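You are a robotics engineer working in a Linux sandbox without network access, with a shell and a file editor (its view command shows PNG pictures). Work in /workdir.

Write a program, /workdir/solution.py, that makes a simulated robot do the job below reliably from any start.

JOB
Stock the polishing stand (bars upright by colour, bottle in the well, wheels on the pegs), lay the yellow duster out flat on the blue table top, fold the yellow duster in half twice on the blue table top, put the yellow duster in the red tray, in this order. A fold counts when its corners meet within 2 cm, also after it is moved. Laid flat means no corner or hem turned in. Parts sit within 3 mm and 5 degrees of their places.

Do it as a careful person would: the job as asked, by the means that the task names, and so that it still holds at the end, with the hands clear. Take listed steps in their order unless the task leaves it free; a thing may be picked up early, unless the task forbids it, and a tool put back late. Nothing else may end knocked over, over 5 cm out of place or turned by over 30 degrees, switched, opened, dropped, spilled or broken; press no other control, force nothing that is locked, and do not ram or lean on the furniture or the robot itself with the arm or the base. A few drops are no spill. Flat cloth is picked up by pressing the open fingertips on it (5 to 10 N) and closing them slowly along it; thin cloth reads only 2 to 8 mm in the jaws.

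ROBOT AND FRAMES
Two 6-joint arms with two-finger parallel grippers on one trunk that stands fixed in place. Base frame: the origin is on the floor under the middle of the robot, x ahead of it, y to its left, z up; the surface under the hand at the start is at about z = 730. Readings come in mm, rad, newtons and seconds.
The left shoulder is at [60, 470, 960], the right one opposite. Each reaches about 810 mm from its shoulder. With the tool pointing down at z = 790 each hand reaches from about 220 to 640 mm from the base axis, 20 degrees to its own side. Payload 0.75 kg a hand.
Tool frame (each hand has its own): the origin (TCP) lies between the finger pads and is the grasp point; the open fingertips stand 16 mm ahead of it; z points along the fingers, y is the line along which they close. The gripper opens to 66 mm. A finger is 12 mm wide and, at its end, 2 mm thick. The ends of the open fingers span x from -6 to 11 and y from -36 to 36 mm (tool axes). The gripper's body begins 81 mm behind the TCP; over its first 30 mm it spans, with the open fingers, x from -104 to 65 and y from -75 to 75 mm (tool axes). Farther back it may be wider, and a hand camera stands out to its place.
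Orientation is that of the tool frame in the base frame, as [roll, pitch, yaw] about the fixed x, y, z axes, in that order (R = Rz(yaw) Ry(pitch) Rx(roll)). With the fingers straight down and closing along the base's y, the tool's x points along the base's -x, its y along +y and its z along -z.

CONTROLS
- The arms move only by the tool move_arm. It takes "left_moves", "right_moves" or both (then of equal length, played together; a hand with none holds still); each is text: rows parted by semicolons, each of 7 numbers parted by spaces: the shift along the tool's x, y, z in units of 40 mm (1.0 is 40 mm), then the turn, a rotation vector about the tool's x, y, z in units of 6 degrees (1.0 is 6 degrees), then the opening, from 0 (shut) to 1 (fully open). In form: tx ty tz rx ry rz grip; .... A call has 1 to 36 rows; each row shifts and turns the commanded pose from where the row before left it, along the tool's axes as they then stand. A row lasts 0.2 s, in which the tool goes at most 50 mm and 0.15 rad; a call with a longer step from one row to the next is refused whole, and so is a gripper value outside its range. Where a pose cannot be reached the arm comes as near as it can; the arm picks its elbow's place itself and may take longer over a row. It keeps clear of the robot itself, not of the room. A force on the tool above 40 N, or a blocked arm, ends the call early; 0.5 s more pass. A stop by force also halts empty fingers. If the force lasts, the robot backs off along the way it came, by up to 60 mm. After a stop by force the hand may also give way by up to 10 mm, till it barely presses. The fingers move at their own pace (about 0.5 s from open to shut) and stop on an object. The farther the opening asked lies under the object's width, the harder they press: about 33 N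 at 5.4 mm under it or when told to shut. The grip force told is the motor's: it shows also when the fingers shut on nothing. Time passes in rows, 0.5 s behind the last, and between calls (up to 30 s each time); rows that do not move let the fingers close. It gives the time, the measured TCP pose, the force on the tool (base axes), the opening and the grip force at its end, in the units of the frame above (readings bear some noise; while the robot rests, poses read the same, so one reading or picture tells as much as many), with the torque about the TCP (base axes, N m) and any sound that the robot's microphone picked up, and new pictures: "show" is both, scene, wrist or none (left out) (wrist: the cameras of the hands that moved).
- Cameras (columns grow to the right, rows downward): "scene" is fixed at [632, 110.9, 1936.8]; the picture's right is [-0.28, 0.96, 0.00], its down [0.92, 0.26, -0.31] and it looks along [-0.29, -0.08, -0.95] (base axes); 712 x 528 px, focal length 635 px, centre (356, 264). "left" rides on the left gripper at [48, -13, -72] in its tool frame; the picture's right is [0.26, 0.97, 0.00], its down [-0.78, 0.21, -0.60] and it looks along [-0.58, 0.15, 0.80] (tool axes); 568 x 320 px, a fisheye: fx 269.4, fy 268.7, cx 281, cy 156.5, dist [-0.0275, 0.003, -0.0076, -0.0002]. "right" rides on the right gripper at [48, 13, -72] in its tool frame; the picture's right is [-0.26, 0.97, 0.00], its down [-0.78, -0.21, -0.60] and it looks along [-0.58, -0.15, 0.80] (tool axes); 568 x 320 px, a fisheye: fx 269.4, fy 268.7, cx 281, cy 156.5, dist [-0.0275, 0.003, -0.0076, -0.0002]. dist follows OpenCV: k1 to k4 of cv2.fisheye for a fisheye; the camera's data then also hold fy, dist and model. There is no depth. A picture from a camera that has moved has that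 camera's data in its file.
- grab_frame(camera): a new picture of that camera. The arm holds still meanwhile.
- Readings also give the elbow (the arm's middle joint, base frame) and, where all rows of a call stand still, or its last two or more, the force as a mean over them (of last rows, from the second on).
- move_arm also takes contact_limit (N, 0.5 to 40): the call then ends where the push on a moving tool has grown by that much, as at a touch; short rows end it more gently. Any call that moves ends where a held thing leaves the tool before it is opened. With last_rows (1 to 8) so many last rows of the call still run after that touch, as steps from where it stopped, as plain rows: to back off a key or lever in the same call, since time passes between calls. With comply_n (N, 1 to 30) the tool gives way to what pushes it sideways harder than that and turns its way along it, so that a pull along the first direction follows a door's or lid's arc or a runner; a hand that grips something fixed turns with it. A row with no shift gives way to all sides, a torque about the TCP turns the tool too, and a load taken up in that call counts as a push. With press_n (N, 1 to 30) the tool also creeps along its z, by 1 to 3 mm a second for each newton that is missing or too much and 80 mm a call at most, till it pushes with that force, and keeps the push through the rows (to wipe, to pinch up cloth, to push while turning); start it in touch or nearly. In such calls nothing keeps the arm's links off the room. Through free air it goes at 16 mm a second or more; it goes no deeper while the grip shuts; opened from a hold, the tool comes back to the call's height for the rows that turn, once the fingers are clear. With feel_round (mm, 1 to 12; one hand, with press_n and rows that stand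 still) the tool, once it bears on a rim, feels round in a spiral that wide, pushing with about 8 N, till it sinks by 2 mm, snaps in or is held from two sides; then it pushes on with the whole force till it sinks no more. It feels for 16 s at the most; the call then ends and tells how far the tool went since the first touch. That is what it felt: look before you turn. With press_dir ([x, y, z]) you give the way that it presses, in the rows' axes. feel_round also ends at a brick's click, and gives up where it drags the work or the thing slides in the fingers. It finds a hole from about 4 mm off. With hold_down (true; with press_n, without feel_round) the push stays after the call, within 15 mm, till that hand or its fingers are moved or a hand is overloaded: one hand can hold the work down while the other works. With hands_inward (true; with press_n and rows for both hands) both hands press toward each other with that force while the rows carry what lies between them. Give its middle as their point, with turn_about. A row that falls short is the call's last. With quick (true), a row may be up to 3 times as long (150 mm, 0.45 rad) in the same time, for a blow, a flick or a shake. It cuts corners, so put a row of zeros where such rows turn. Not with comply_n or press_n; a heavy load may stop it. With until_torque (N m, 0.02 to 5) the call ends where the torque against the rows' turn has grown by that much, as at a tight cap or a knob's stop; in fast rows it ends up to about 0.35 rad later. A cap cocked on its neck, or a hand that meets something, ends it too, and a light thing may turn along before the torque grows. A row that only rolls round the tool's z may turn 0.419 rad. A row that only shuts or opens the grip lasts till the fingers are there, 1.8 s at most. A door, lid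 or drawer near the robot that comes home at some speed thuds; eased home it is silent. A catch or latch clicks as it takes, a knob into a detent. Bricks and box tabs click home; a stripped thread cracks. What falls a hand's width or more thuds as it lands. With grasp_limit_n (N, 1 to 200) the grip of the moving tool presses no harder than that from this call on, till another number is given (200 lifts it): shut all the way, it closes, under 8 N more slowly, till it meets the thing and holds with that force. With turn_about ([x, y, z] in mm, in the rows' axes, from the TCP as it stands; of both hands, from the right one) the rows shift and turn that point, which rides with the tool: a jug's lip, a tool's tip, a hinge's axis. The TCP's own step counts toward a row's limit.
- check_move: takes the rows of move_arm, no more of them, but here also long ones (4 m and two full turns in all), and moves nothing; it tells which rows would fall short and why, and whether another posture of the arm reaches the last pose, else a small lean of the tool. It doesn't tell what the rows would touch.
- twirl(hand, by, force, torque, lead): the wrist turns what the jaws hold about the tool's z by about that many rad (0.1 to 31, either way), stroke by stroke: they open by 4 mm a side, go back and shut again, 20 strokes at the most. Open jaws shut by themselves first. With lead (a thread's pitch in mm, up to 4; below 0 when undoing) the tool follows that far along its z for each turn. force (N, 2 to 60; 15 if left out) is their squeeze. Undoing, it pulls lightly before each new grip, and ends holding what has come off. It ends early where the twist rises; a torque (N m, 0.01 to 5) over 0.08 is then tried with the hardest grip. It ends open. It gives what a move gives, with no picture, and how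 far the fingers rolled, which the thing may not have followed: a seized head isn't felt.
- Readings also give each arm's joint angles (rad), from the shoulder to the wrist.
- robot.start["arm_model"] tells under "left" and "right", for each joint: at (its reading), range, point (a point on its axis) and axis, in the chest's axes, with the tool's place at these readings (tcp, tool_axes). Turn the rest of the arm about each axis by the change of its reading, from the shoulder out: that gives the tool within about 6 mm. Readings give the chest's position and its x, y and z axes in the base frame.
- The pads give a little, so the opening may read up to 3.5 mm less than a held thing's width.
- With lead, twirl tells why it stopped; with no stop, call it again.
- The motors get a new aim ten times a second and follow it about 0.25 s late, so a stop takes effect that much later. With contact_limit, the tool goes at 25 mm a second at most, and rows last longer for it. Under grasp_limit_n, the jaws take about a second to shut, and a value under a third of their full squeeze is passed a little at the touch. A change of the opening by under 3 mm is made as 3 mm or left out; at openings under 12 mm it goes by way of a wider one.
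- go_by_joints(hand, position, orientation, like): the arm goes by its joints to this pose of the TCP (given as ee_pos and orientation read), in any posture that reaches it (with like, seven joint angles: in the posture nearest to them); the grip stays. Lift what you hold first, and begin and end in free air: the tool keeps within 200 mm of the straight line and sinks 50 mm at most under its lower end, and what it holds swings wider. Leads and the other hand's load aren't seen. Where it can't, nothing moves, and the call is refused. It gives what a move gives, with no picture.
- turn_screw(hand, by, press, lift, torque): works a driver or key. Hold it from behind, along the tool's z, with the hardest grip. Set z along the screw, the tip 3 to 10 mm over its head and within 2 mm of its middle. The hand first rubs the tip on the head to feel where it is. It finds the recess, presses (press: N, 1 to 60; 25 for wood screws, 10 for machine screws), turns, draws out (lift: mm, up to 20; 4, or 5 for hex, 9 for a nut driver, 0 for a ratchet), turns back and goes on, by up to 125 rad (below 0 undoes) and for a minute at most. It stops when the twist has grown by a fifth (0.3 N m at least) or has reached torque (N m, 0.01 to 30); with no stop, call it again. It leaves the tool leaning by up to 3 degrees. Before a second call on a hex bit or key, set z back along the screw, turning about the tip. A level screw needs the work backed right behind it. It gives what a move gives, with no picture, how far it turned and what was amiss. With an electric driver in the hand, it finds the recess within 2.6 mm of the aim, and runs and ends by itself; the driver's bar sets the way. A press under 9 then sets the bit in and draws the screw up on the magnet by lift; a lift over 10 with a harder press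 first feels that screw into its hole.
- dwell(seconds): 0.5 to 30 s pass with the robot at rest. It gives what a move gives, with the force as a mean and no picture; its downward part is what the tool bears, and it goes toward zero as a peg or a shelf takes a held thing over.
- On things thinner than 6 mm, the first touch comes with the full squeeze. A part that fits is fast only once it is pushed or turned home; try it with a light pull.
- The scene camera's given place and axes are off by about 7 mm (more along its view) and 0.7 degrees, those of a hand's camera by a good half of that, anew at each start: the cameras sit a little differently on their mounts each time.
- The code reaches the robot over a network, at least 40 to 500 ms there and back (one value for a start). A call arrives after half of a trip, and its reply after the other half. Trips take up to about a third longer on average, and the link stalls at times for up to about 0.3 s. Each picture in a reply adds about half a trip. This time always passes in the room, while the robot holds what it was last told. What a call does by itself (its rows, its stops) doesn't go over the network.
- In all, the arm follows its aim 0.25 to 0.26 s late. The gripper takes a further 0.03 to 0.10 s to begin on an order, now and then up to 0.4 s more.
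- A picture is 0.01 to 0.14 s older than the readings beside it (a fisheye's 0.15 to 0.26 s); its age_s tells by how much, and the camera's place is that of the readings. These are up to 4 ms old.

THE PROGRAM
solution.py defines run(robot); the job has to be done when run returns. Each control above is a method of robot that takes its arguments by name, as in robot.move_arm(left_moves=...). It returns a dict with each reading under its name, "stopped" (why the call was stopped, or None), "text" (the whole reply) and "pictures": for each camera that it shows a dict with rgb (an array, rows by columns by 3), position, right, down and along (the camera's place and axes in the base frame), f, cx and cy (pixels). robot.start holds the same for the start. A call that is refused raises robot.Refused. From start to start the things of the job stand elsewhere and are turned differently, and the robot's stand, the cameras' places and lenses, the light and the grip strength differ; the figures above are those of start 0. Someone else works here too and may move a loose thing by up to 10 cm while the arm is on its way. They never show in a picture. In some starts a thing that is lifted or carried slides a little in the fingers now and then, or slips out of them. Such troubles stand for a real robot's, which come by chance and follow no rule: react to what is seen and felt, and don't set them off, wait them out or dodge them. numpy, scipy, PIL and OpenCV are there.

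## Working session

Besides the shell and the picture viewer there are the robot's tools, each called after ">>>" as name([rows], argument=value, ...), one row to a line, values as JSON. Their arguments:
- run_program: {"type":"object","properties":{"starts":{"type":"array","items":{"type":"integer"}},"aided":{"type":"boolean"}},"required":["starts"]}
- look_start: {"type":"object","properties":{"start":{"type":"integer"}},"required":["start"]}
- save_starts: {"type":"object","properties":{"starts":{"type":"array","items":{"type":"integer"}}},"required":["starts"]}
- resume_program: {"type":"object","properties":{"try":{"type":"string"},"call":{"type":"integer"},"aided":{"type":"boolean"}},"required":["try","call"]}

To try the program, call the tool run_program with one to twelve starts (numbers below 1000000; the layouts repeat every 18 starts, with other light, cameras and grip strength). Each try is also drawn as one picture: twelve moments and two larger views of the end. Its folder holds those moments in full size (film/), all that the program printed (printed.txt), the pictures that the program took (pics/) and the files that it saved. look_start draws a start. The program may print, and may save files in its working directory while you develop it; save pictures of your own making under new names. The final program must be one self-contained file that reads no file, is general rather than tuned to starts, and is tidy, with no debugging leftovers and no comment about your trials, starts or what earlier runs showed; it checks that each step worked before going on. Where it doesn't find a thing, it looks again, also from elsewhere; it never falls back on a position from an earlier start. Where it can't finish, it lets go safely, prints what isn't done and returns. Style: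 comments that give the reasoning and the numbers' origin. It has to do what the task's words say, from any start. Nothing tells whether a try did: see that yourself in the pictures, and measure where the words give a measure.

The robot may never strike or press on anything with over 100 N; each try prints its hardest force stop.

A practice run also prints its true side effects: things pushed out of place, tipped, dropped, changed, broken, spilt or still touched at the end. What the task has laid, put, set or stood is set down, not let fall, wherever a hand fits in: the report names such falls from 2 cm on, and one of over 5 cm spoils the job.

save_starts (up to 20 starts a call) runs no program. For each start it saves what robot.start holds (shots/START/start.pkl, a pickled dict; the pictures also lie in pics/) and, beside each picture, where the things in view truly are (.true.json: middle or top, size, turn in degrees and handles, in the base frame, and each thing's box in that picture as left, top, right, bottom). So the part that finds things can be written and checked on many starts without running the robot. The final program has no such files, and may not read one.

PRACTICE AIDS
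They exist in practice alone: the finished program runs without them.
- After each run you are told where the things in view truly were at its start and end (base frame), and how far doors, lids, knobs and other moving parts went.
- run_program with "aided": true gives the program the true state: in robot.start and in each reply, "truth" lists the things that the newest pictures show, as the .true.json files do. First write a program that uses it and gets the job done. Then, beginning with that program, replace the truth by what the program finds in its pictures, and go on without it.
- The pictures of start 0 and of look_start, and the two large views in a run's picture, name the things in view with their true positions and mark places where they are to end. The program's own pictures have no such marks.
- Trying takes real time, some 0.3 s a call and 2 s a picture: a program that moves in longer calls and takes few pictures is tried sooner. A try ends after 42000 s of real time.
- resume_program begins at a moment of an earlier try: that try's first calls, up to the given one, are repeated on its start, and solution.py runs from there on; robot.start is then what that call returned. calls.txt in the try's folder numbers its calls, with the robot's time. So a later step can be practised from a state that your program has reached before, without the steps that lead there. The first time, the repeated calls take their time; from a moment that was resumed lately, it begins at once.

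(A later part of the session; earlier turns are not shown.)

>>> resume_program(try="079_start0", call=300, aided=true)

```text
start 0: the program ran to its end; ended at 828 s after 39 calls; force stops 0; side effects: none; picture: runs/084_start0/film.png
truly, at the start (base frame, mm): compound bar middle [380.0, -221.0, 766.0], turned -118.0 degrees; compound bar middle [386.0, -277.0, 766.0], turned 44.0 degrees; compound bar middle [316.0, 28.0, 766.0], turned 109.0 degrees; felt wheel middle [332.0, -69.0, 739.0], turned 58.0 degrees; felt wheel middle [305.0, -216.0, 739.0], turned 76.0 degrees; felt wheel middle [303.0, -331.0, 739.0], turned 110.0 degrees; polish bottle middle [433.0, -381.0, 770.0], turned -48.0 degrees; yellow duster middle [505.0, 97.0, 750.0], its own corners [[527.0, 59.0, 731.0], [508.0, -37.0, 733.0], [458.0, 104.0, 799.0], [561.0, 197.0, 731.0]], 30% lying open; blue table top top [493.0, 80.0, 730.0], turned 90.0 degrees; red tray top [450.0, 375.0, 734.0], turned 90.0 degrees; red tray middle [450.0, 375.0, 742.0], turned -90.0 degrees
truly, at the end (base frame, mm): compound bar middle [562.0, -142.0, 774.0], turned -91.0 degrees; compound bar middle [563.0, -201.0, 774.0], turned 90.0 degrees; compound bar middle [563.0, -263.0, 774.0], turned 90.0 degrees; felt wheel middle [500.0, -146.0, 747.0], turned 20.0 degrees; felt wheel middle [500.0, -314.0, 747.0], turned 47.0 degrees; felt wheel middle [500.0, -230.0, 747.0], turned 88.0 degrees; polish bottle middle [561.0, -330.0, 778.0], turned -1.0 degrees; yellow duster middle [338.0, -26.0, 736.0], its own corners [[264.0, -102.0, 731.0], [285.0, -104.0, 731.0], [252.0, -53.0, 738.0], [261.0, -68.0, 737.0]], 28% lying open; blue table top top [493.0, 80.0, 730.0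], turned 90.0 degrees; red tray top [450.0, 375.0, 734.0], turned 90.0 degrees; brown spares box left lid wing middle [332.0, -685.0, 731.0], turned to 0.0 degrees (shut 90.0, open 0.0); white tray middle [192.0, 682.0, 740.0], turned 0.0 degrees; brown spares box lid flap middle [428.0, -587.0, 731.0], turned to 0.0 degrees (shut 90.0, open 0.0); brown spares box lid middle [428.0, -688.0, 731.0], turned to 0.0 degrees (shut 90.0, open 0.0); brown spares box left back ear middle [322.0, -795.0, 731.0], turned to 0.0 degrees (shut 90.0, open 0.0); brown spares box back wall middle [428.0, -795.0, 731.0], turned to -0.0 degrees (shut 90.0, open 0.0)
truly, parts that move: brown spares box left lid wing turns from 90 (shut) to 0 (open) degrees: 0 at the start, 0 to 0 on the way, 0 at the end; brown spares box lid flap turns from 90 (shut) to 0 (open) degrees: 0 at the start, 0 to 0 on the way, 0 at the end; brown spares box lid turns from 90 (shut) to 0 (open) degrees: 0 at the start, 0 to 0 on the way, 0 at the end; brown spares box left back ear turns from 90 (shut) to 0 (open) degrees: 0 at the start, 0 to 0 on the way, 0 at the end; brown spares box back wall turns from 90 (shut) to 0 (open) degrees: -0 at the start, -0 to -0 on the way, -0 at the end; brown spares box right lid wing turns from 90 (shut) to 0 (open) degrees: 0 at the start, 0 to 0 on the way, 0 at the end
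```

```bash
cd /workdir && dev/fk.sh 083 084
```

```text
== 083_start0
300 JOB all3(w,c)
306 TEXT left hand out of reach,approached as far as the arm can: row 8 (row 8: joint 2 at its end (1 is at the shoulder); short by 1.0 mm and 0.017 r
306 left w 21.40
306 Traceback (most recent call last):
 exec(job,globals(),dict(w=w,c=cloth))
 c = f2(w,c); c = ir(w,c,(-40,80,18)); c = ir(w,c,(30,80,18)); c = ir(w,c,(-55,62,5)); views(w,c); return c
 def f2(w,c): w.fold_along(c); return rel(w,f2)
 self.straddle(arm,cloth.nearest(end + END_DX * ahead),-out,END_SPAN,END_OUT,END_THICK)
 self.check_hold(arm)
 raise Lost
<run_path>.Lost

== 084_start0
300 JOB G(END_SIDE=-1); all3(w,c)
306 left w 3.40
307 pinched! [[274,-64,1],[284,-66,1],[306,219,1],[307,213,11]]  top 28.00 
309 up [[273,-64,1],[284,-67,1],[297,103,81],[302,95,96]]  top 116.00 
309 end [339.1 -68.7] -0.33 [ -5.7 -87.9]
311 laid [[273,-65,1],[284,-67,1],[264,48,76],[264,18,81]]  top 99.00 
311 tips [319.3 28.6 797.1] [340.1 -14.7]
315 = f2 [[269,-66,1],[284,-68,1],[252,4,18],[274,-27,25]] top 41.00 {10: 15,20: 74,21: 81,30: 46,31: 49,32: 39} [149. 163.]
319 unroll right [299.4 13.9 6.1] [ 0.6 -18.9 0.3]
322 = ir [[267,-96,1],[287,-97,1],[254,-39,12],[267,-61,16]] top 36.00 {10: 20,20: 59,21: 68,30: 38,31: 44,32: 26} [151. 161.]
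326 unroll right [369.9 -17. 5.2] [ 1.6 -20.2 0. ]
329 = ir [[262,-96,1],[281,-98,1],[250,-46,14],[260,-61,13]] top 20.00 {10: 19,20: 53,21: 62,30: 37,31: 44,32: 18} [149. 159.]
333 unroll left [282.6 -36.5 4.2] [ 1.6 -33.4 0.5]
336 = ir [[264,-102,1],[285,-104,1],[252,-53,8],[261,-68,7]] top 20.00 {10: 21,20: 51,21: 61,30: 35,31: 44,32: 18} [150. 159.]
```

```bash
cd /workdir && grep -h "pressed\|pinched \|unroll" runs/07[6-9]*/out.txt runs/08[0-4]*/out.txt | cut -c1-170; python3 dev/sv.py 5 1.2 084:all
```

```text
[283 669s 11w] pressed left [370.1 -44.  733.2] [-0.1 -2.8  1.9] [-6.5 11.  10.2] heading -2.02 lean 18.24
[284 672s 21w] pinched left [ 4.  11.7  2.4] [  3.7 -11.1   8.1] 3.80
[265 606s 9w] pressed left [269.9 159.9 730.4] [ 2.7 -3.2 -2.6] [-3.3  4.1 14.2] heading -86.95 lean 2.00
[269 616s 27w] pressed right [278.7 -45.7 734.1] [0.1 1.5 1.1] [-3.6 -8.  13.7] heading 93.26 lean 12.16
[265 606s 12w] pressed left [261.7 189.7 733.2] [-0.6  0.7  0.2] [-3.4  3.4 13.3] heading -86.95 lean 18.00
[269 617s 40w] pressed right [277.7 -69.8 733.7] [2.2 3.6 0.7] [-3.2 -5.5 13.3] heading 93.05 lean 6.00
[265 606s 11w] pressed left [263.2 190.2 733.1] [0.8 1.4 3.1] [-1.7  1.7 11.4] heading -87.25 lean 18.00
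[266 609s 19w] pinched left [0.4 1.4 3.3] [-1.4  0.   7.8] 1.90
[270 620s 58w] pressed right [277.  -67.8 733.8] [1.7 3.7 3.8] [-2.6 -6.  10.4] heading 92.75 lean 6.00
[271 627s 84w] pinched right [2.3 5.5 3.9] [-2.2 -3.7  7.7] 2.90
[284 665s 155w] pressed right [279.8 -42.2 733.3] [0.9 1.2 3.3] [-2.4 -4.5 11. ] heading 87.75 lean 0.00
[285 667s 161w] pinched right [4.  0.1 3.6] [-0.2 -1.5 10. ] 2.60
[289 678s 186w] pressed left [291.  216.8 731.8] [ 1.4 -0.   1.8] [-1.5  2.  12.6] heading -92.25 lean 0.00
[290 686s 213w] pinched left [ 1.2 -0.5  1.9] [-0.4  0.8  9.4] 4.00
[304 728s 290w] pressed left [340.8 -32.  731.4] [ 0.5  0.4 -1.6] [ 0.5 -1.1 15.4] heading -0.64 lean 3.00
[305 731s 304w] pinched left [ 0.4 14.2 -1. ] [  5.7 -11.7   8.6] 2.90
[305 729s 299w] pressed left [340.5 -33.2 731.4] [ 0.2 -0.8 -1.6] [-3.6  8.   9.4] heading -0.64 lean 3.00
[306 732s 310w] pinched left [ 0.7 13.8 -1.3] [  4.9 -11.2   8.5] 6.10
[305 728s 10w] pressed left [345.2 209.5 732.4] [-1.2  0.3 -0.6] [-3.2  3.  19.1] heading -0.69 lean 3.00
[306 730s 21w] pinched left [  2.7 -26.2  -0.9] [-4.2  5.5  8.1] 3.20
[305 729s 11w] pressed left [337.7 -37.7 732.1] [-2.6  0.3 -0.9] [ 0.1  2.1 13.2] heading -0.65 lean 4.00
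[306 732s 21w] pinched left [ 0.2 16.9 -1.4] [ 4.  -9.9  8.8] 3.70
[305 729s 12w] pressed left [338.  -31.8 732.6] [-2.2  1.2  0.1] [-6.1 13.   9.7] heading -0.65 lean 4.47
[306 731s 20w] pinched left [338.5   0.1   5.1] [ -1.4 -29.6  -3.6] 21.40
[305 727s 9w] pressed left [347.6 209.  733.5] [ 1.1 -0.9  1. ] [-3.6  3.5 17.3] heading -0.69 lean 4.47
[306 731s 20w] pinched left [347.1 177.1   6. ] [ 3.1  5.  -4. ] 3.40
[319 764s 95w] unroll right [299.4  13.9   6.1] [  0.6 -18.9   0.3]
[326 787s 140w] unroll right [369.9 -17.    5.2] [  1.6 -20.2   0. ]
[333 809s 174w] unroll left [282.6 -36.5   4.2] [  1.6 -33.4   0.5]
```

View /workdir/v/a.png

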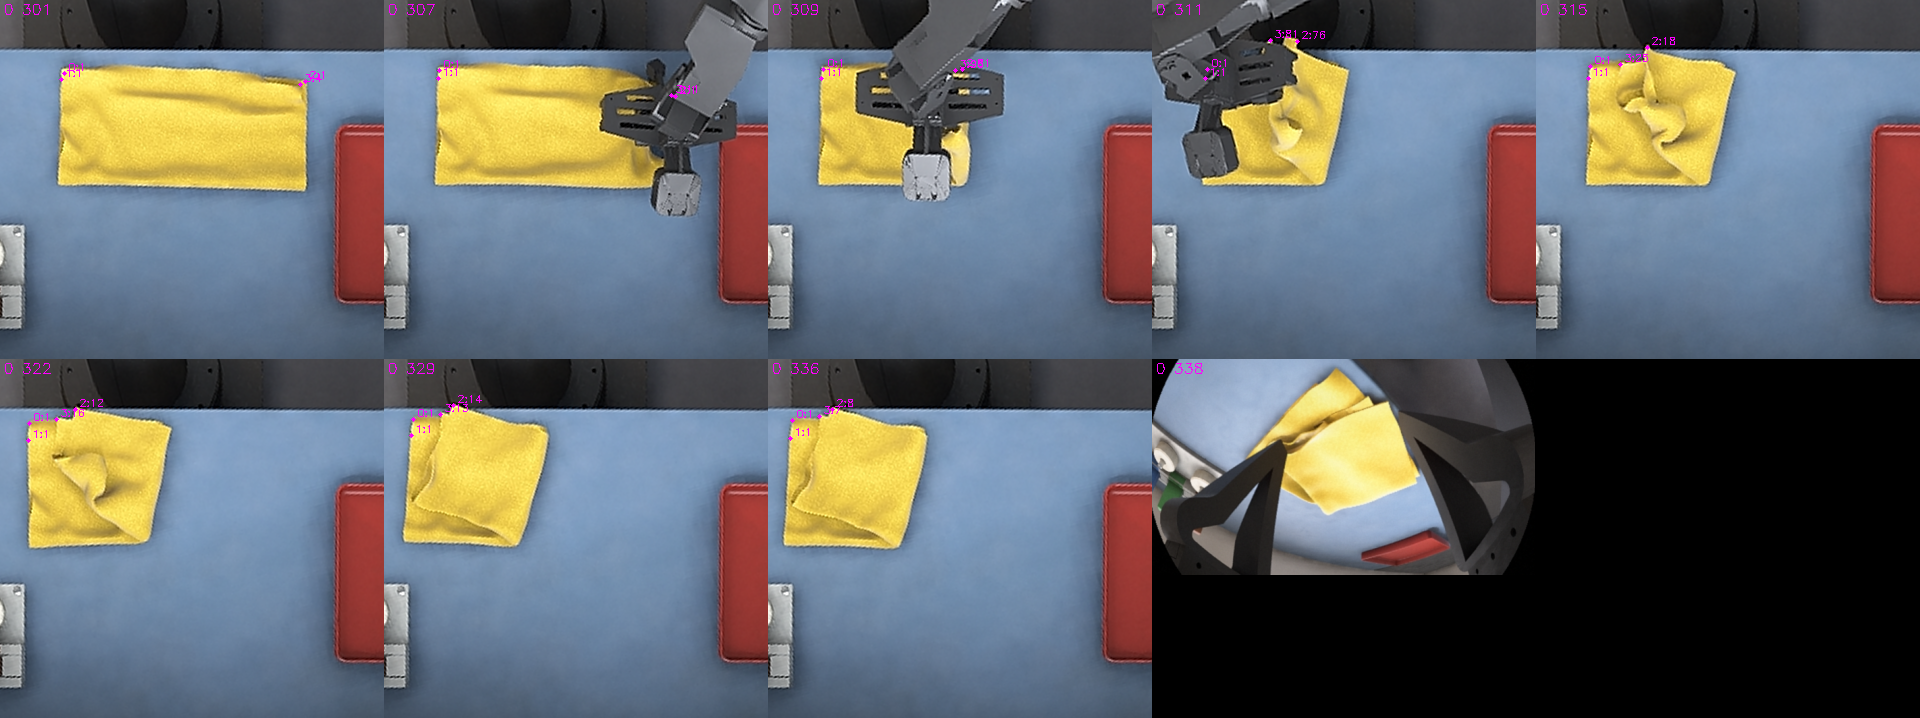

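```bash
cd /workdir
python3 - <<'P'
s=open('src/80_fold.py').read()
a=s.index("    def arc("); b=s.index("    def unroll")
s=s[:a]+'''    def fold_along(self, cloth):
        """The second fold: the left hand brings the strip's left end onto its right end."""
        arm, (middle, ahead, size) = self.left, cloth.frame()
        end, out = cloth.end(-END_SIDE * left_of(ahead), size[0], middle, 90)
        self.straddle(arm, cloth.nearest(end + END_DX * ahead), -out, END_SPAN, END_OUT, END_THICK)
        cloth_truth(self, "pinched!")
        # Only 88 mm are free between the jaws and the fold. On a higher arc the resting half would be dragged.
        start, run, heading = tips(arm)[:2], -(SIDE - 2 * END_TAB) * out, heading_of(arm.pose)
        self.carry(arm, [at(start + part * run, height * END_TOP) for part, height in ((0.06, 0.3), (0.25, 0.8), (0.45, 1), (0.6, 0.95))],
                   heading, END_SPEED)
        end, way = self.duster().end(-out, size[0], middle, 60)
        cloth_truth(self, "up")
        start, turn = tips(arm)[:2], wrap(angle_of(way) - angle_of(-out))
        run = end - END_TAB * way - (END_ASIDE + END_DX) * END_SIDE * left_of(way) - start
        note("end", end, turn / DEG, run)
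        self.carry(arm, [at(start + part * run, height) for part, height in ((0.45, 0.68 * END_TOP), (0.88, 36), (1, 16))], heading + turn, END_SPEED)
        cloth_truth(self, "laid")
        note("tips", tips(arm), start + run, np.arccos(-arm.pose.R[2, 2]) / DEG)
        # The rear finger stays, and the front one makes room for the end to unroll.
        parts = np.linspace(0.25, 1, 4)
        self.play({arm: [arm.pose.moved(part * np.r_[20 * way, 6]) for part in parts]}, {arm: np.maximum(13, 40 * parts)})
        self.go(arm, hovering(arm.pose, FLIGHT), speed=15)

'''+s[b:]
s=s.replace("= 90.0, 0.0, 5.0, 25.0, 5.0, 1, 13, 25","= 90.0, 0.0, 2.4, 25.0, 5.0, -1, 13, 25")
a=s.index("    def fingertip_at"); b=s.index("    def straddle")
s=s[:a]+'''    def pinning(self, point, level, way, width, step):
        """The pose with one fingertip at a point and the other `width` away along `way`, lower by `step`.
        Without that step the hand has the axes `level`."""
        R = rot(np.arctan(step / max(width, 25)) * np.cross(UP, np.r_[way, 0])) @ level
        return Pose(point - R @ PINCH + R[:, 1] * np.sign(R[:2, 1] @ way) * width / 2, R)

'''+s[b:]
a=s.index("        def pose(pin, width)"); b=s.index('        note("pinched", arm.name, pin')
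s=s[:a]+'''        # The inner finger stands on the layers, and the outer one has to graze the table all the same.
        pin = at(edge + (span - out) * inward, thickness)
        pose = self.pinning(pin, level.R, -inward, span, thickness)
        self.touch(arm, pose, span, PRESS)
        pin = pin + arm.pose.p - pose.p
        widths = np.r_[np.linspace(span, 13, int(span / END_STEP) - 1)[1:], 0, 0]
        self.stroke(arm, [self.pinning(pin, level.R, -inward, max(width, 6), thickness) for width in widths], widths, PRESS)
'''+s[b:]
a=s.index("            R = rot(IRON_TILT"); b=s.index("            if min(arm.room(first), arm.room(hovering(first, 75))) > 0.02:\n                self.fly(arm, hovering(first, 75), opening=0)")
s=s[:a]+'''            first, last = (self.pinning(at(point, thickness), level.R, way, 0, -IRON_STEP) for point in (spot - lead * way, spot))
'''+s[b:]
s=s.replace("[self.fingertip_at(pin, R, -way, width) for width in widths]","[self.pinning(pin, level.R, way, width, -IRON_STEP) for width in widths]").replace("IRON_TILT = 1.5","IRON_STEP = 2.5")
open('src/80_fold.py','w').write(s)
m=open('dev/main_k4.py').read()
m=m.replace("w.unroll(end + aside * ahead - back * way, way, lead, 12.0)","w.unroll(end + aside * ahead - back * way, way, lead, 10.0)")
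open('dev/main_k4.py','w').write(m)
P
sed -i 's/; s\/pinched (left|right) \\\[\[^\]\]\*\\\] \\\[\[^\]\]\*\\\]\/\\1 w\///' dev/fk.sh; cat dev/fk.sh
cat > dev/queue.txt <<'E'
all3(w,c)
E
./b.sh main_k4; cd dev; python3 -c "
from lib import *
import numpy as np
p=Folder.pinning(None,np.array([300.,0,732]),hand_turn(0,0),np.array([0,1.]),64,2.4); print(p((TIP_X,32,TIP)),p((TIP_X,-32,TIP)))"
```

```text
#!/bin/sh
for r in "$@"; do for d in /workdir/runs/$r*; do echo == ${d##*/}; grep -v "CHECKPOINT\|RECT\|File\|\^\|~\|pressed\|spot\|resumed\|\] start" $d/out.txt | sed -E 's/^\[([0-9]+) [^]]*\]/\1/; s/ +/ /g; s/, /,/g; s/CLOTH //; s/sides \[[^]]*\]//; s/open .*//; s/m,a,s=c.frame.*w.park\(\);//' | tr -d "'" | cut -c1-150; done; done
[300.          63.95504741 729.60168572] [300.   0. 732.]
```

>>> resume_program(try="079_start0", call=300, aided=true)

```text
start 0: the program ran to its end; ended at 829 s after 39 calls; force stops 0; side effects: none; picture: runs/085_start0/film.png
truly, at the start (base frame, mm): compound bar middle [380.0, -221.0, 766.0], turned -118.0 degrees; compound bar middle [386.0, -277.0, 766.0], turned 44.0 degrees; compound bar middle [316.0, 28.0, 766.0], turned 109.0 degrees; felt wheel middle [332.0, -69.0, 739.0], turned 58.0 degrees; felt wheel middle [305.0, -216.0, 739.0], turned 76.0 degrees; felt wheel middle [303.0, -331.0, 739.0], turned 110.0 degrees; polish bottle middle [433.0, -381.0, 770.0], turned -48.0 degrees; yellow duster middle [505.0, 97.0, 750.0], its own corners [[527.0, 59.0, 731.0], [508.0, -37.0, 733.0], [458.0, 104.0, 799.0], [561.0, 197.0, 731.0]], 30% lying open; blue table top top [493.0, 80.0, 730.0], turned 90.0 degrees; red tray top [450.0, 375.0, 734.0], turned 90.0 degrees; red tray middle [450.0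, 375.0, 742.0], turned -90.0 degrees
truly, at the end (base frame, mm): compound bar middle [562.0, -142.0, 774.0], turned -91.0 degrees; compound bar middle [563.0, -201.0, 774.0], turned 90.0 degrees; compound bar middle [563.0, -263.0, 774.0], turned 90.0 degrees; felt wheel middle [500.0, -146.0, 747.0], turned 20.0 degrees; felt wheel middle [500.0, -314.0, 747.0], turned 47.0 degrees; felt wheel middle [500.0, -230.0, 747.0], turned 88.0 degrees; polish bottle middle [561.0, -330.0, 778.0], turned -1.0 degrees; yellow duster middle [352.0, 18.0, 736.0], its own corners [[272.0, -52.0, 731.0], [292.0, -55.0, 731.0], [290.0, -34.0, 739.0], [281.0, -46.0, 754.0]], 27% lying open; blue table top top [493.0, 80.0, 730.0], turned 90.0 degrees; red tray top [450.0, 375.0, 734.0], turned 90.0 degrees; brown spares box left lid wing middle [332.0, -685.0, 731.0], turned to 0.0 degrees (shut 90.0, open 0.0); white tray middle [192.0, 682.0, 740.0], turned 0.0 degrees; brown spares box lid middle [428.0, -688.0, 731.0], turned to 0.0 degrees (shut 90.0, open 0.0); brown spares box lid flap middle [428.0, -587.0, 731.0], turned to 0.0 degrees (shut 90.0, open 0.0); brown spares box left back ear middle [322.0, -795.0, 731.0], turned to 0.0 degrees (shut 90.0, open 0.0); clothes brush middle [202.0, 870.0, 778.0], turned 14.0 degrees
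truly, parts that move: brown spares box left lid wing turns from 90 (shut) to 0 (open) degrees: 0 at the start, 0 to 0 on the way, 0 at the end; brown spares box lid flap turns from 90 (shut) to 0 (open) degrees: 0 at the start, 0 to 0 on the way, 0 at the end; brown spares box lid turns from 90 (shut) to 0 (open) degrees: 0 at the start, 0 to 0 on the way, 0 at the end; brown spares box left back ear turns from 90 (shut) to 0 (open) degrees: 0 at the start, 0 to 0 on the way, 0 at the end; brown spares box back wall turns from 90 (shut) to 0 (open) degrees: -0 at the start, -0 to -0 on the way, -0 at the end; brown spares box right lid wing turns from 90 (shut) to 0 (open) degrees: 0 at the start, 0 to 0 on the way, 0 at the end
```

```bash
cd /workdir && dev/fk.sh 085; python3 dev/sv.py 5 1.2 085:all
```

```text
== 085_start0
300 JOB all3(w,c)
306 pinched left [346.4 177. 3.6] [ 2.5 4.4 -1.4] 3.70
307 pinched! [[272,-55,1],[283,-58,1],[328,217,1],[316,219,1]]  top 27.00 
309 up [[272,-55,1],[283,-58,1],[309,103,76],[305,110,72]]  top 104.00 
309 end [338.4 -60.6] -1.64 [ -5.1 -78.2]
311 laid [[270,-56,1],[283,-58,1],[292,18,11],[290,25,8]]  top 36.00 
311 tips [339.5 -5.9 742.3] [340.6 -6.6] 0.38
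315 = f2 [[267,-57,1],[283,-59,1],[286,-26,24],[284,-35,36]] top 37.00 {10: 16,20: 43,21: 40,30: 45,31: 42,32: 15} [148. 152.]
319 unroll left [302.4 17.6 3.5] [ 1.3 -30.1 1. ]
322 = ir [[265,-54,1],[285,-57,1],[285,-35,10],[282,-43,31]] top 37.00 {10: 20,20: 29,21: 24,30: 36,31: 33,32: 23} [149. 152.]
326 unroll left [373.8 15.8 3.2] [ 1.5 -30.5 1.3]
329 = ir [[271,-54,1],[291,-57,1],[290,-36,10],[287,-44,30]] top 33.00 {10: 20,20: 28,21: 23,30: 35,31: 32,32: 22} [148. 150.]
333 unroll left [293.6 5.3 4. ] [ 2. -32.2 1.2]
336 = ir [[272,-52,1],[292,-55,1],[290,-34,9],[281,-46,24]] top 33.00 {10: 20,20: 27,21: 23,30: 25,31: 27,32: 21} [149. 150.]
```

View /workdir/v/a.png

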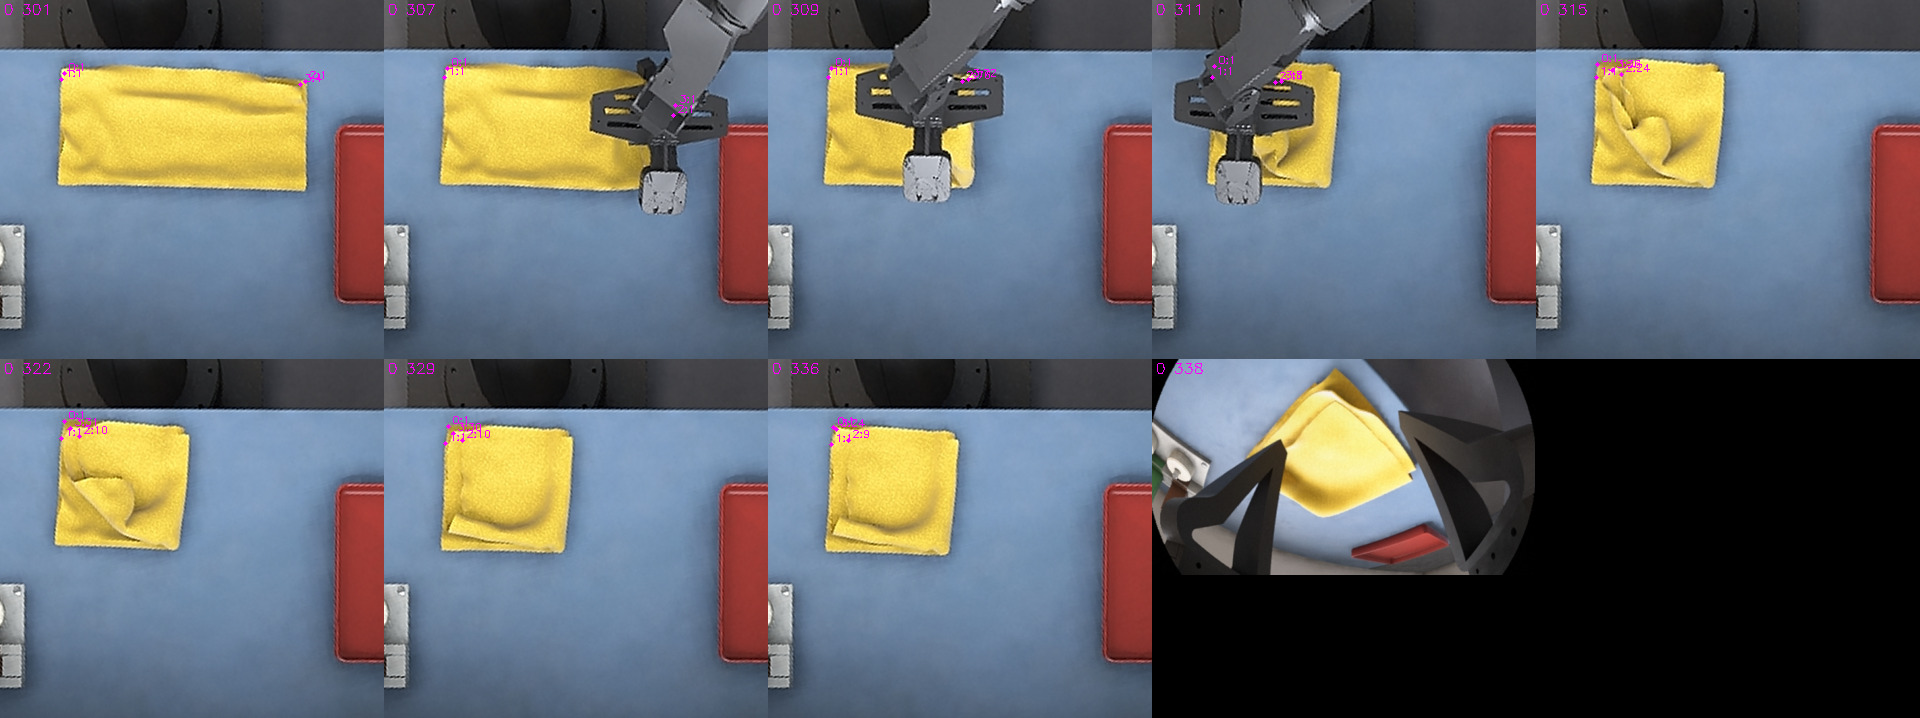

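```bash
cd /workdir && dev/fk.sh 078 079 | head -50; cat > dev/t40.py <<'E'
import sys,glob,pickle,numpy as np
sys.path.insert(0,'/workdir/dev')
from lib import *
np.set_printoptions(suppress=True,precision=1,linewidth=200)
for r in sys.argv[1:]:
  for f in sorted(glob.glob('/workdir/runs/%s*/v*.pkl'%r)):
    d=pickle.load(open(f,'rb'))
    if d['name']!='scene': continue
    h={k:(Pose(v[0],v[1])(PINCH),v[2]) for k,v in d['hands'].items() if v[2]<16}
    c=[np.array(t['own_corners']) for t in d['truth'] or [] if t['name']=='yellow duster']
    if h and c:
        print(f[14:],{k:(v[0].round().tolist(),v[1]) for k,v in h.items()},[norm((c[0]-v[0])[:,:2]).round().tolist() for v in h.values()])
E
python3 dev/t40.py 078 079
```

```text
== 078_start0
260 JOB c=fold1s(w,cloth); c=fold2(w,c); c=comb2(w,c,h=13); views(w,c)
270 widths 1.90 7.80
271 pinched! [[279,-85,9],[540,-57,6],[511,234,4],[249,196,3]]  top 16.00 
273 half [[249,-68,160],[412,-70,6],[424,221,4],[235,196,143]]  top 171.00 
273 half [420.1 74.5] -3.00 [247.6 203.5 888.6] [247.5 -54. 886.1]
275 up [[449,-60,139],[287,-53,1],[300,238,1],[437,204,118]]  top 150.00 
277 end [283.4 12.2] -3.09 run 150.22
279 laid [[313,-132,19],[241,-59,-3],[359,207,1],[310,133,1]]  top 30.00 
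279 tips [325.5 138.6 744.7] [ 311.3 -117.7 745.6]
283 = fold1 [[291,-134,2],[241,-60,-3],[359,207,1],[295,152,1]] top 20.00 {10: 89,32: 84} [150. 323.]
283 Traceback (most recent call last):
 exec(job,globals(),dict(w=w,cloth=cloth))
 scoops(w,{arm: w.pinch_pose(arm,edge + (span / 2 - out) * way,left_of(way),(0,),span)},way,span); cloth_truth(w,pinched!)
 w.touch(arm,level.moved((0,0,3),tilt * DEG * np.cross(-UP,inw)),span,force)
AttributeError: NoneType object has no attribute moved

== 079_start0
260 JOB c=relay(w,c); c=f1(w,c); c=f2(w,c); c=cb(w,c); views(w,c)
261 HEM [248.2 203.8] [262.2 -87.7] 0.65 1.11
266 pinched left [0.4 1.4 3.3] [-1.4 0. 7.8] 1.90
271 pinched right [2.3 5.5 3.9] [-2.2 -3.7 7.7] 2.90
271 run 265.00 251.29
273 sheet [[328,-60,296],[349,-66,62],[360,218,49],[314,202,304]]  top 325.00 
275 laid [[289,-59,1],[545,-71,6],[565,222,3],[281,206,1]]  top 23.00 
280 = L [[267,-57,1],[545,-71,6],[565,222,3],[276,228,2]] top 14.00 {} [291. 292.]
280 True [7.8 4.7 4.4 5.6]
285 pinched right [4. 0.1 3.6] [-0.2 -1.5 10. ] 2.60
290 pinched left [ 1.2 -0.5 1.9] [-0.4 0.8 9.4] 4.00
291 pinched! [[285,-56,1],[542,-52,6],[538,242,4],[292,229,1]]  top 16.00 
293 up [[451,-67,134],[278,-58,1],[291,234,1],[449,204,124]]  top 148.00 
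293 end [278.8 87.2] -2.54
295 laid [[296,-57,13],[285,-57,1],[288,236,1],[318,222,5]]  top 28.00 
295 tips [321.2 216.2 746.8] [294.5 -44.5 745.9] [305.7 86. ]
300 = f1 [[278,-54,1],[285,-57,1],[288,236,1],[292,229,4]] top 21.00 {10: 8,32: 9} [141. 295.]
305 pinched left [ 0.4 14.2 -1. ] [ 5.7 -11.7 8.6] 2.90
306 pinched! [[291,-67,1],[314,-58,1],[290,216,1],[292,207,4]]  top 30.00 
308 up [[286,79,33],[311,72,33],[291,223,1],[293,215,4]]  top 81.00 
308 end [349.9 221.7] -0.63 [ 8.1 59.7]
310 laid [[288,145,9],[317,130,12],[285,228,1],[288,220,3]]  top 57.00 
310 tips [347.5 166.4 749.9] [348.7 167.7]
314 = f2 [[290,147,11],[307,133,18],[285,228,1],[288,220,4]] top 47.00 {10: 23,20: 82,21: 99,30: 73,31: 90,32: 9} [144. 151.]
322 comb left [14.8 12.1 12.2 13.3 14.2 13. ]
325 = cb [[284,242,30],[301,214,31],[288,238,1],[286,228,2]] top 48.00 {10: 33,20: 30,21: 41,30: 31,31: 36,32: 10} [144. 149.]
078_start0/v271.pkl {'left': ([264.0, 190.0, 733.0], 1.9), 'right': ([279.0, -68.0, 734.0], 7.8)} [[275.0, 370.0, 251.0, 16.0], [17.0, 262.0, 381.0, 265.0]]
078_start0/v273.pkl {'left': ([248.0, 204.0, 889.0], 1.9), 'right': ([247.0, -54.0, 886.0], 2.2)} [[272.0, 319.0, 177.0, 15.0], [14.0, 165.0, 327.0, 250.0]]
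078_start0/v275.pkl {'left': ([450.0, 209.0, 865.0], 1.9), 'right': ([448.0, -48.0, 865.0], 2.2)} [[269.0, 309.0, 152.0, 14.0], [12.0, 161.0, 322.0, 252.0]]
078_start0/v279.pkl {'left': ([325.0, 139.0, 745.0], 1.9), 'right': ([311.0, -118.0, 746.0], 2.2)} [[271.0, 215.0, 76.0, 16.0], [14.0, 92.0, 328.0, 251.0]]
079_start0/v273.pkl {'left': ([331.0, 202.0, 1044.0], 1.8), 'right': ([331.0, -50.0, 1043.0], 2.9)} [[262.0, 269.0, 33.0, 17.0], [10.0, 24.0, 270.0, 253.0]]
079_start0/v275.pkl {'left': ([299.0, 205.0, 742.0], 1.8), 'right': ([298.0, -45.0, 739.0], 2.9)} [[265.0, 370.0, 266.0, 18.0], [16.0, 249.0, 378.0, 252.0]]
079_start0/v291.pkl {'left': ([291.0, 216.0, 732.0], 4.0), 'right': ([283.0, -43.0, 734.0], 2.6)} [[273.0, 368.0, 248.0, 13.0], [13.0, 259.0, 383.0, 272.0]]
079_start0/v293.pkl {'left': ([451.0, 198.0, 866.0], 2.2), 'right': ([449.0, -57.0, 865.0], 2.4)} [[265.0, 309.0, 164.0, 6.0], [10.0, 171.0, 331.0, 261.0]]
079_start0/v295.pkl {'left': ([321.0, 216.0, 747.0], 2.2), 'right': ([295.0, -45.0, 746.0], 2.4)} [[274.0, 276.0, 39.0, 7.0], [13.0, 16.0, 281.0, 268.0]]
079_start0/v306.pkl {'left': ([341.0, -19.0, 732.0], 2.9)} [[69.0, 48.0, 240.0, 231.0]]
079_start0/v308.pkl {'left': ([341.0, 108.0, 775.0], 2.9)} [[62.0, 47.0, 125.0, 117.0]]
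079_start0/v310.pkl {'left': ([348.0, 166.0, 750.0], 2.9)} [[63.0, 47.0, 88.0, 80.0]]
```

```bash
cd /workdir && cat dev/raw.py; python3 - <<'P'
import sys; sys.path.insert(0,'dev')
from off import *
ims=[]
for f in ('runs/085_start0/v338.pkl','runs/084_start0/v338.pkl','runs/080_start0/v331.pkl'):
    v=load(f); im=v.rgb.astype(np.uint8)[20:240,150:450].copy(); im=cv2.resize(im,None,fx=2.1,fy=2.1,interpolation=cv2.INTER_CUBIC)
    for t in v.truth:
        if t['name']=='yellow duster':
            for k,c in enumerate(t['own_corners']):
                u=(v.project(np.array(c))-(150,20)+.5)*2.1; cv2.circle(im,tuple(int(a) for a in u),2,(255,0,255),-1)
    ims.append(im); print(v.pose.p)
show(ims,3,1,['a','b','c'])
P
```

```text
"""python3 dev/raw.py cols scale run:nums : raw pictures (scene cropped round the cloth)"""
import sys; sys.path.insert(0,'/workdir/dev')
from off import *
ims=[];labels=[]
for a in sys.argv[3:]:
    run,nums=a.split(':'); d=glob.glob('/workdir/runs/%s*'%run)[0]
    fs=sorted(glob.glob(d+'/v*.pkl')) if nums=='all' else [d+'/v%03d.pkl'%int(n) for n in nums.split(',')]
    for f in fs:
        v=load(f); labels.append(run+' '+f[-7:-4]); im=img(v)
        for t in v.truth or []:
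            if t['name']=='yellow duster':
                for k,c in enumerate(t['own_corners']):
                    u=v.project(np.array(c)); dots(im,u,r=2); cv2.putText(im,str(k),(int(u[0])+4,int(u[1])-3),0,.4,(255,0,255),1)
        if v.name=='scene':
            tx,ty=v.d['given']['table'][:2]; u=v.project(np.array([380,ty,800.])).astype(int)
            x0=int(np.clip(u[0]-190,0,712-380)); y0=int(np.clip(u[1]-107,0,528-214)); im=cv2.resize(im[y0:y0+214,x0:x0+380],(568,320),interpolation=cv2.INTER_CUBIC)
        ims.append(im)
show(ims,int(sys.argv[1]),float(sys.argv[2]),labels)
[238.5 -76.  873.3]
[ 231.2 -125.7  874.2]
[238.4 324.9 875.8]
```

View /workdir/v/a.png

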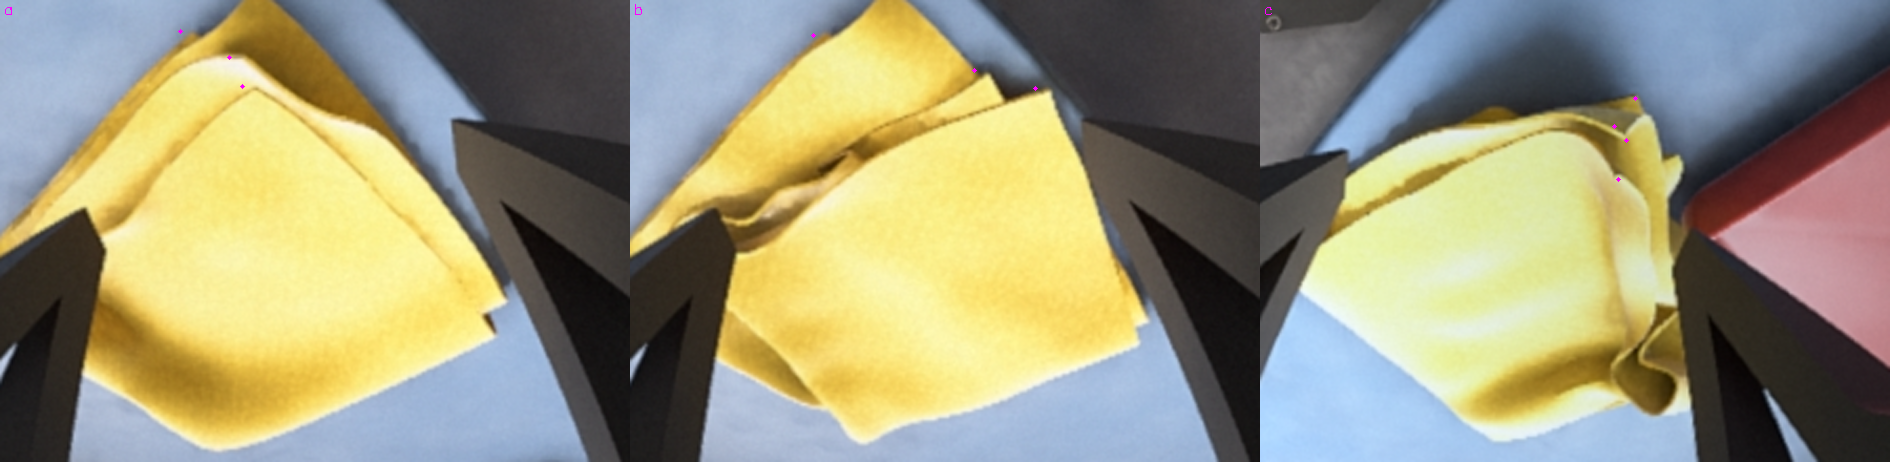

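```bash
cd /workdir
python3 - <<'P'
s=open('src/80_fold.py').read()
a=s.index("        apart = self.pinch_both(*pair[1:]) - 2"); b=s.index('        cloth_truth(self, "laid")\n        note("tips", tips(self.left)')
s=s[:a]+'''        apart = self.pinch_both(*pair[1:]) + np.clip(0.7 * (SIDE - size[1]), 0, 6) + FOLD_PULL
        left, right = self.taken(-out, SIDE, middle, *self.arms)
        tab = (left + right) / 2
        length, start = SIDE - tab, np.array([FOLD_X, self.bed[1] - 10])
        # The lower hem touches down at once and trails 40 mm, so that it can't turn under.
        sweep = [(0, 0.6), (0, 1.1), (25, 0.9), (40 + 0.3 * length, 0.8), (40 + 0.52 * length, 0.68), (40 + 0.62 * length, 0.54)]
        self.carry_both([at(tips(self.left) + tips(self.right), 2 * 40 + TABLE_Z) / 2, *(at(start + step * X, part * length) for step, part in sweep)], apart, 17)
        end, out = self.duster().end(-X, SIDE, start, 90)
        cloth_truth(self, "up")
        note("end", end, angle_of(-out) / DEG)
        goal, radius = end - (tab + FOLD_SHORT) * out + FOLD_ASIDE * left_of(-out), SIDE / 2 - tab
        arc = [(radius + 5, radius + 5), (0.55 * radius, 0.8 * radius), (0.17 * radius, 0.42 * radius), (3, 24), (0, 11)]
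        self.carry_both([at(goal - step * out, height) for step, height in arc], apart, 12, yaw=angle_of(-out) + (right - left) / apart)
'''+s[b:]
a=s.index("    def fold_across")
s=s[:a]+'''    def taken(self, way, width, middle, *arms):
        """How much of the duster's length each of these hands has in its jaws, judged by the free end along `way`."""
        end, way = self.duster().end(way, width, middle, 90)
        cloth_truth(self, "pinched")
        note("tabs", np.array([SIDE - (end - tips(arm)[:2]) @ way for arm in arms]))
        return [SIDE - (end - tips(arm)[:2]) @ way for arm in arms]

'''+s[a:]
s=s.replace('''END_SPAN, END_OUT, END_THICK)
        cloth_truth(self, "pinched!")
''','''END_SPAN, END_OUT, END_THICK)
        tab, = self.taken(-out, size[0], middle, arm)
''')
s=s.replace("-(SIDE - 2 * END_TAB) * out","-(SIDE - 2 * tab) * out").replace("run = end - END_TAB * way","run = end - (tab + END_TAB) * way")
s=s.replace("END_TAB, END_ASIDE = 54.0, 0.0","END_TAB, END_ASIDE = -2.0, 0.0").replace("END_SPAN, END_OUT = 64.0, 6.0","END_SPAN, END_OUT = 60.0, 7.0")
s=s.replace("FOLD_TAB = 27.0                         # a pinched hem comes to lie this far beyond the fingertips\nFOLD_TWIST = 2.0\n","FOLD_SHORT, FOLD_ASIDE, FOLD_PULL = 0.0, 0.0, -1.0\n")
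s=s.replace("= 90.0, 0.0, 2.4,","= 98.0, 0.0, 2.4,")
open('src/80_fold.py','w').write(s)
m=open('dev/main_k4.py').read()
a=m.index("def all3"); b=m.index("def all2")
m=m[:a]+'''def all3(w, c):
    c = f2(w, c); c = ir(w, c, (25, 85, 15), (-45, 75, 15)); c = ir(w, c, (-62, 58, 0)); views(w, c); return c
def both(w, c):
    c = f1(w, c); return all3(w, c)
'''+m[b:]
open('dev/main_k4.py','w').write(m)
P
cat > dev/queue.txt <<'E'
both(w,c)
E
./b.sh main_k4; cat dev/resume.txt
```

```text
013_start0/ck199.pkl
013_start1/ck179.pkl
013_start3/ck207.pkl
013_start7/ck196.pkl
016_start0/ck229.pkl
019_start4/ck218.pkl
020_start4/ck240.pkl
021_start4/ck274.pkl
021_start4/ck260.pkl
030_start0/ck269.pkl
039_start16/ck318.pkl
039_start16/ck276.pkl
039_start4/ck320.pkl
045_start0/ck280.pkl
045_start0/ck260.pkl
045_start12/ck276.pkl
042_start16/ck360.pkl
072_start0/ck278.pkl
079_start0/ck300.pkl
079_start0/ck280.pkl
```

>>> resume_program(try="079_start0", call=280, aided=true)

```text
start 0: the program ran to its end; ended at 826 s after 57 calls; force stops 0; side effects: none; picture: runs/086_start0/film.png
truly, at the start (base frame, mm): compound bar middle [380.0, -221.0, 766.0], turned -118.0 degrees; compound bar middle [386.0, -277.0, 766.0], turned 44.0 degrees; compound bar middle [316.0, 28.0, 766.0], turned 109.0 degrees; felt wheel middle [332.0, -69.0, 739.0], turned 58.0 degrees; felt wheel middle [305.0, -216.0, 739.0], turned 76.0 degrees; felt wheel middle [303.0, -331.0, 739.0], turned 110.0 degrees; polish bottle middle [433.0, -381.0, 770.0], turned -48.0 degrees; yellow duster middle [505.0, 97.0, 750.0], its own corners [[527.0, 59.0, 731.0], [508.0, -37.0, 733.0], [458.0, 104.0, 799.0], [561.0, 197.0, 731.0]], 30% lying open; blue table top top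 [493.0, 80.0, 730.0], turned 90.0 degrees; red tray top [450.0, 375.0, 734.0], turned 90.0 degrees; red tray middle [450.0, 375.0, 742.0], turned -90.0 degrees
truly, at the end (base frame, mm): compound bar middle [562.0, -142.0, 774.0], turned -91.0 degrees; compound bar middle [563.0, -201.0, 774.0], turned 90.0 degrees; compound bar middle [563.0, -263.0, 774.0], turned 90.0 degrees; felt wheel middle [500.0, -146.0, 747.0], turned 20.0 degrees; felt wheel middle [500.0, -314.0, 747.0], turned 47.0 degrees; felt wheel middle [500.0, -230.0, 747.0], turned 88.0 degrees; polish bottle middle [561.0, -330.0, 778.0], turned -1.0 degrees; yellow duster middle [362.0, 21.0, 735.0], its own corners [[289.0, -47.0, 732.0], [287.0, -46.0, 731.0], [288.0, -35.0, 741.0], [294.0, -49.0, 741.0]], 27% lying open; blue table top top [493.0, 80.0, 730.0], turned 90.0 degrees; red tray top [450.0, 375.0, 734.0], turned 90.0 degrees; brown spares box left lid wing middle [332.0, -685.0, 731.0], turned to 0.0 degrees (shut 90.0, open 0.0); white tray middle [192.0, 682.0, 740.0], turned 0.0 degrees; brown spares box lid flap middle [428.0, -587.0, 731.0], turned to 0.0 degrees (shut 90.0, open 0.0); brown spares box lid middle [428.0, -688.0, 731.0], turned to 0.0 degrees (shut 90.0, open 0.0); brown spares box left back ear middle [322.0, -795.0, 731.0], turned to 0.0 degrees (shut 90.0, open 0.0); clothes brush middle [202.0, 870.0, 778.0], turned 14.0 degrees
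truly, parts that move: brown spares box left lid wing turns from 90 (shut) to 0 (open) degrees: 0 at the start, 0 to 0 on the way, 0 at the end; brown spares box lid flap turns from 90 (shut) to 0 (open) degrees: 0 at the start, 0 to 0 on the way, 0 at the end; brown spares box lid turns from 90 (shut) to 0 (open) degrees: 0 at the start, 0 to 0 on the way, 0 at the end; brown spares box left back ear turns from 90 (shut) to 0 (open) degrees: 0 at the start, 0 to 0 on the way, 0 at the end; brown spares box back wall turns from 90 (shut) to 0 (open) degrees: -0 at the start, -0 to -0 on the way, -0 at the end; brown spares box right lid wing turns from 90 (shut) to 0 (open) degrees: 0 at the start, 0 to 0 on the way, 0 at the end
```

```bash
cd /workdir && dev/fk.sh 086; python3 dev/sv.py 6 1.4 086:all
```

```text
== 086_start0
280 JOB both(w,c)
286 pinched right [2.1 1.2 3.4] [-1.6 -3.3 9.1] 4.20
291 pinched left [ 1.3 -2.7 1.9] [-2.3 2.4 6.9] 1.90
292 pinched [[282,-55,1],[542,-51,6],[536,242,4],[291,228,0]]  top 18.00 
292 tabs [43.2 30. ]
294 up [[449,-67,128],[274,-53,1],[294,238,1],[438,202,121]]  top 145.00 
294 end [278.5 91. ] -3.88
296 laid [[301,-52,12],[278,-54,1],[291,239,1],[324,220,6]]  top 33.00 
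296 tips [333.4 215.7 746.6] [299.5 -40.2 744.1] [315. 88.5]
301 = f1 [[298,-53,3],[278,-54,1],[291,239,1],[318,228,2]] top 22.00 {10: 20,32: 29} [146. 296.]
306 pinched left [355.6 184. 3.4] [ 3.7 3.2 -1.1] 3.40
307 pinched [[298,-47,3],[277,-49,1],[319,234,1],[330,226,5]]  top 27.00 
307 tabs [49.5]
309 up [[297,-48,3],[277,-49,1],[306,113,77],[320,103,88]]  top 110.00 
309 end [344.8 -55.7] -2.33 [ -4.1 -81.4]
311 laid [[294,-50,3],[277,-50,1],[295,26,8],[313,19,17]]  top 38.00 
311 tips [349.1 -7.8 742.4] [348.8 -8.4] 0.53
315 = f2 [[288,-52,3],[277,-50,1],[282,-35,24],[286,-52,20]] top 37.00 {10: 11,20: 28,21: 28,30: 17,31: 21,32: 18} [149. 148.]
319 unroll left [379. 23.6 3.4] [ 1.2 -29.2 1.3]
324 unroll left [305.6 20.9 3.8] [ 0.5 -30.4 1.4]
327 = ir [[286,-48,2],[284,-46,1],[286,-35,11],[291,-50,11]] top 29.00 {10: 3,20: 16,21: 15,30: 10,31: 13,32: 16} [150. 149.]
331 unroll left [296.5 6.5 4.2] [ 0.3 -31. 1.2]
334 = ir [[289,-47,2],[287,-46,1],[288,-35,11],[294,-49,11]] top 28.00 {10: 2,20: 15,21: 15,30: 10,31: 13,32: 15} [150. 149.]
```

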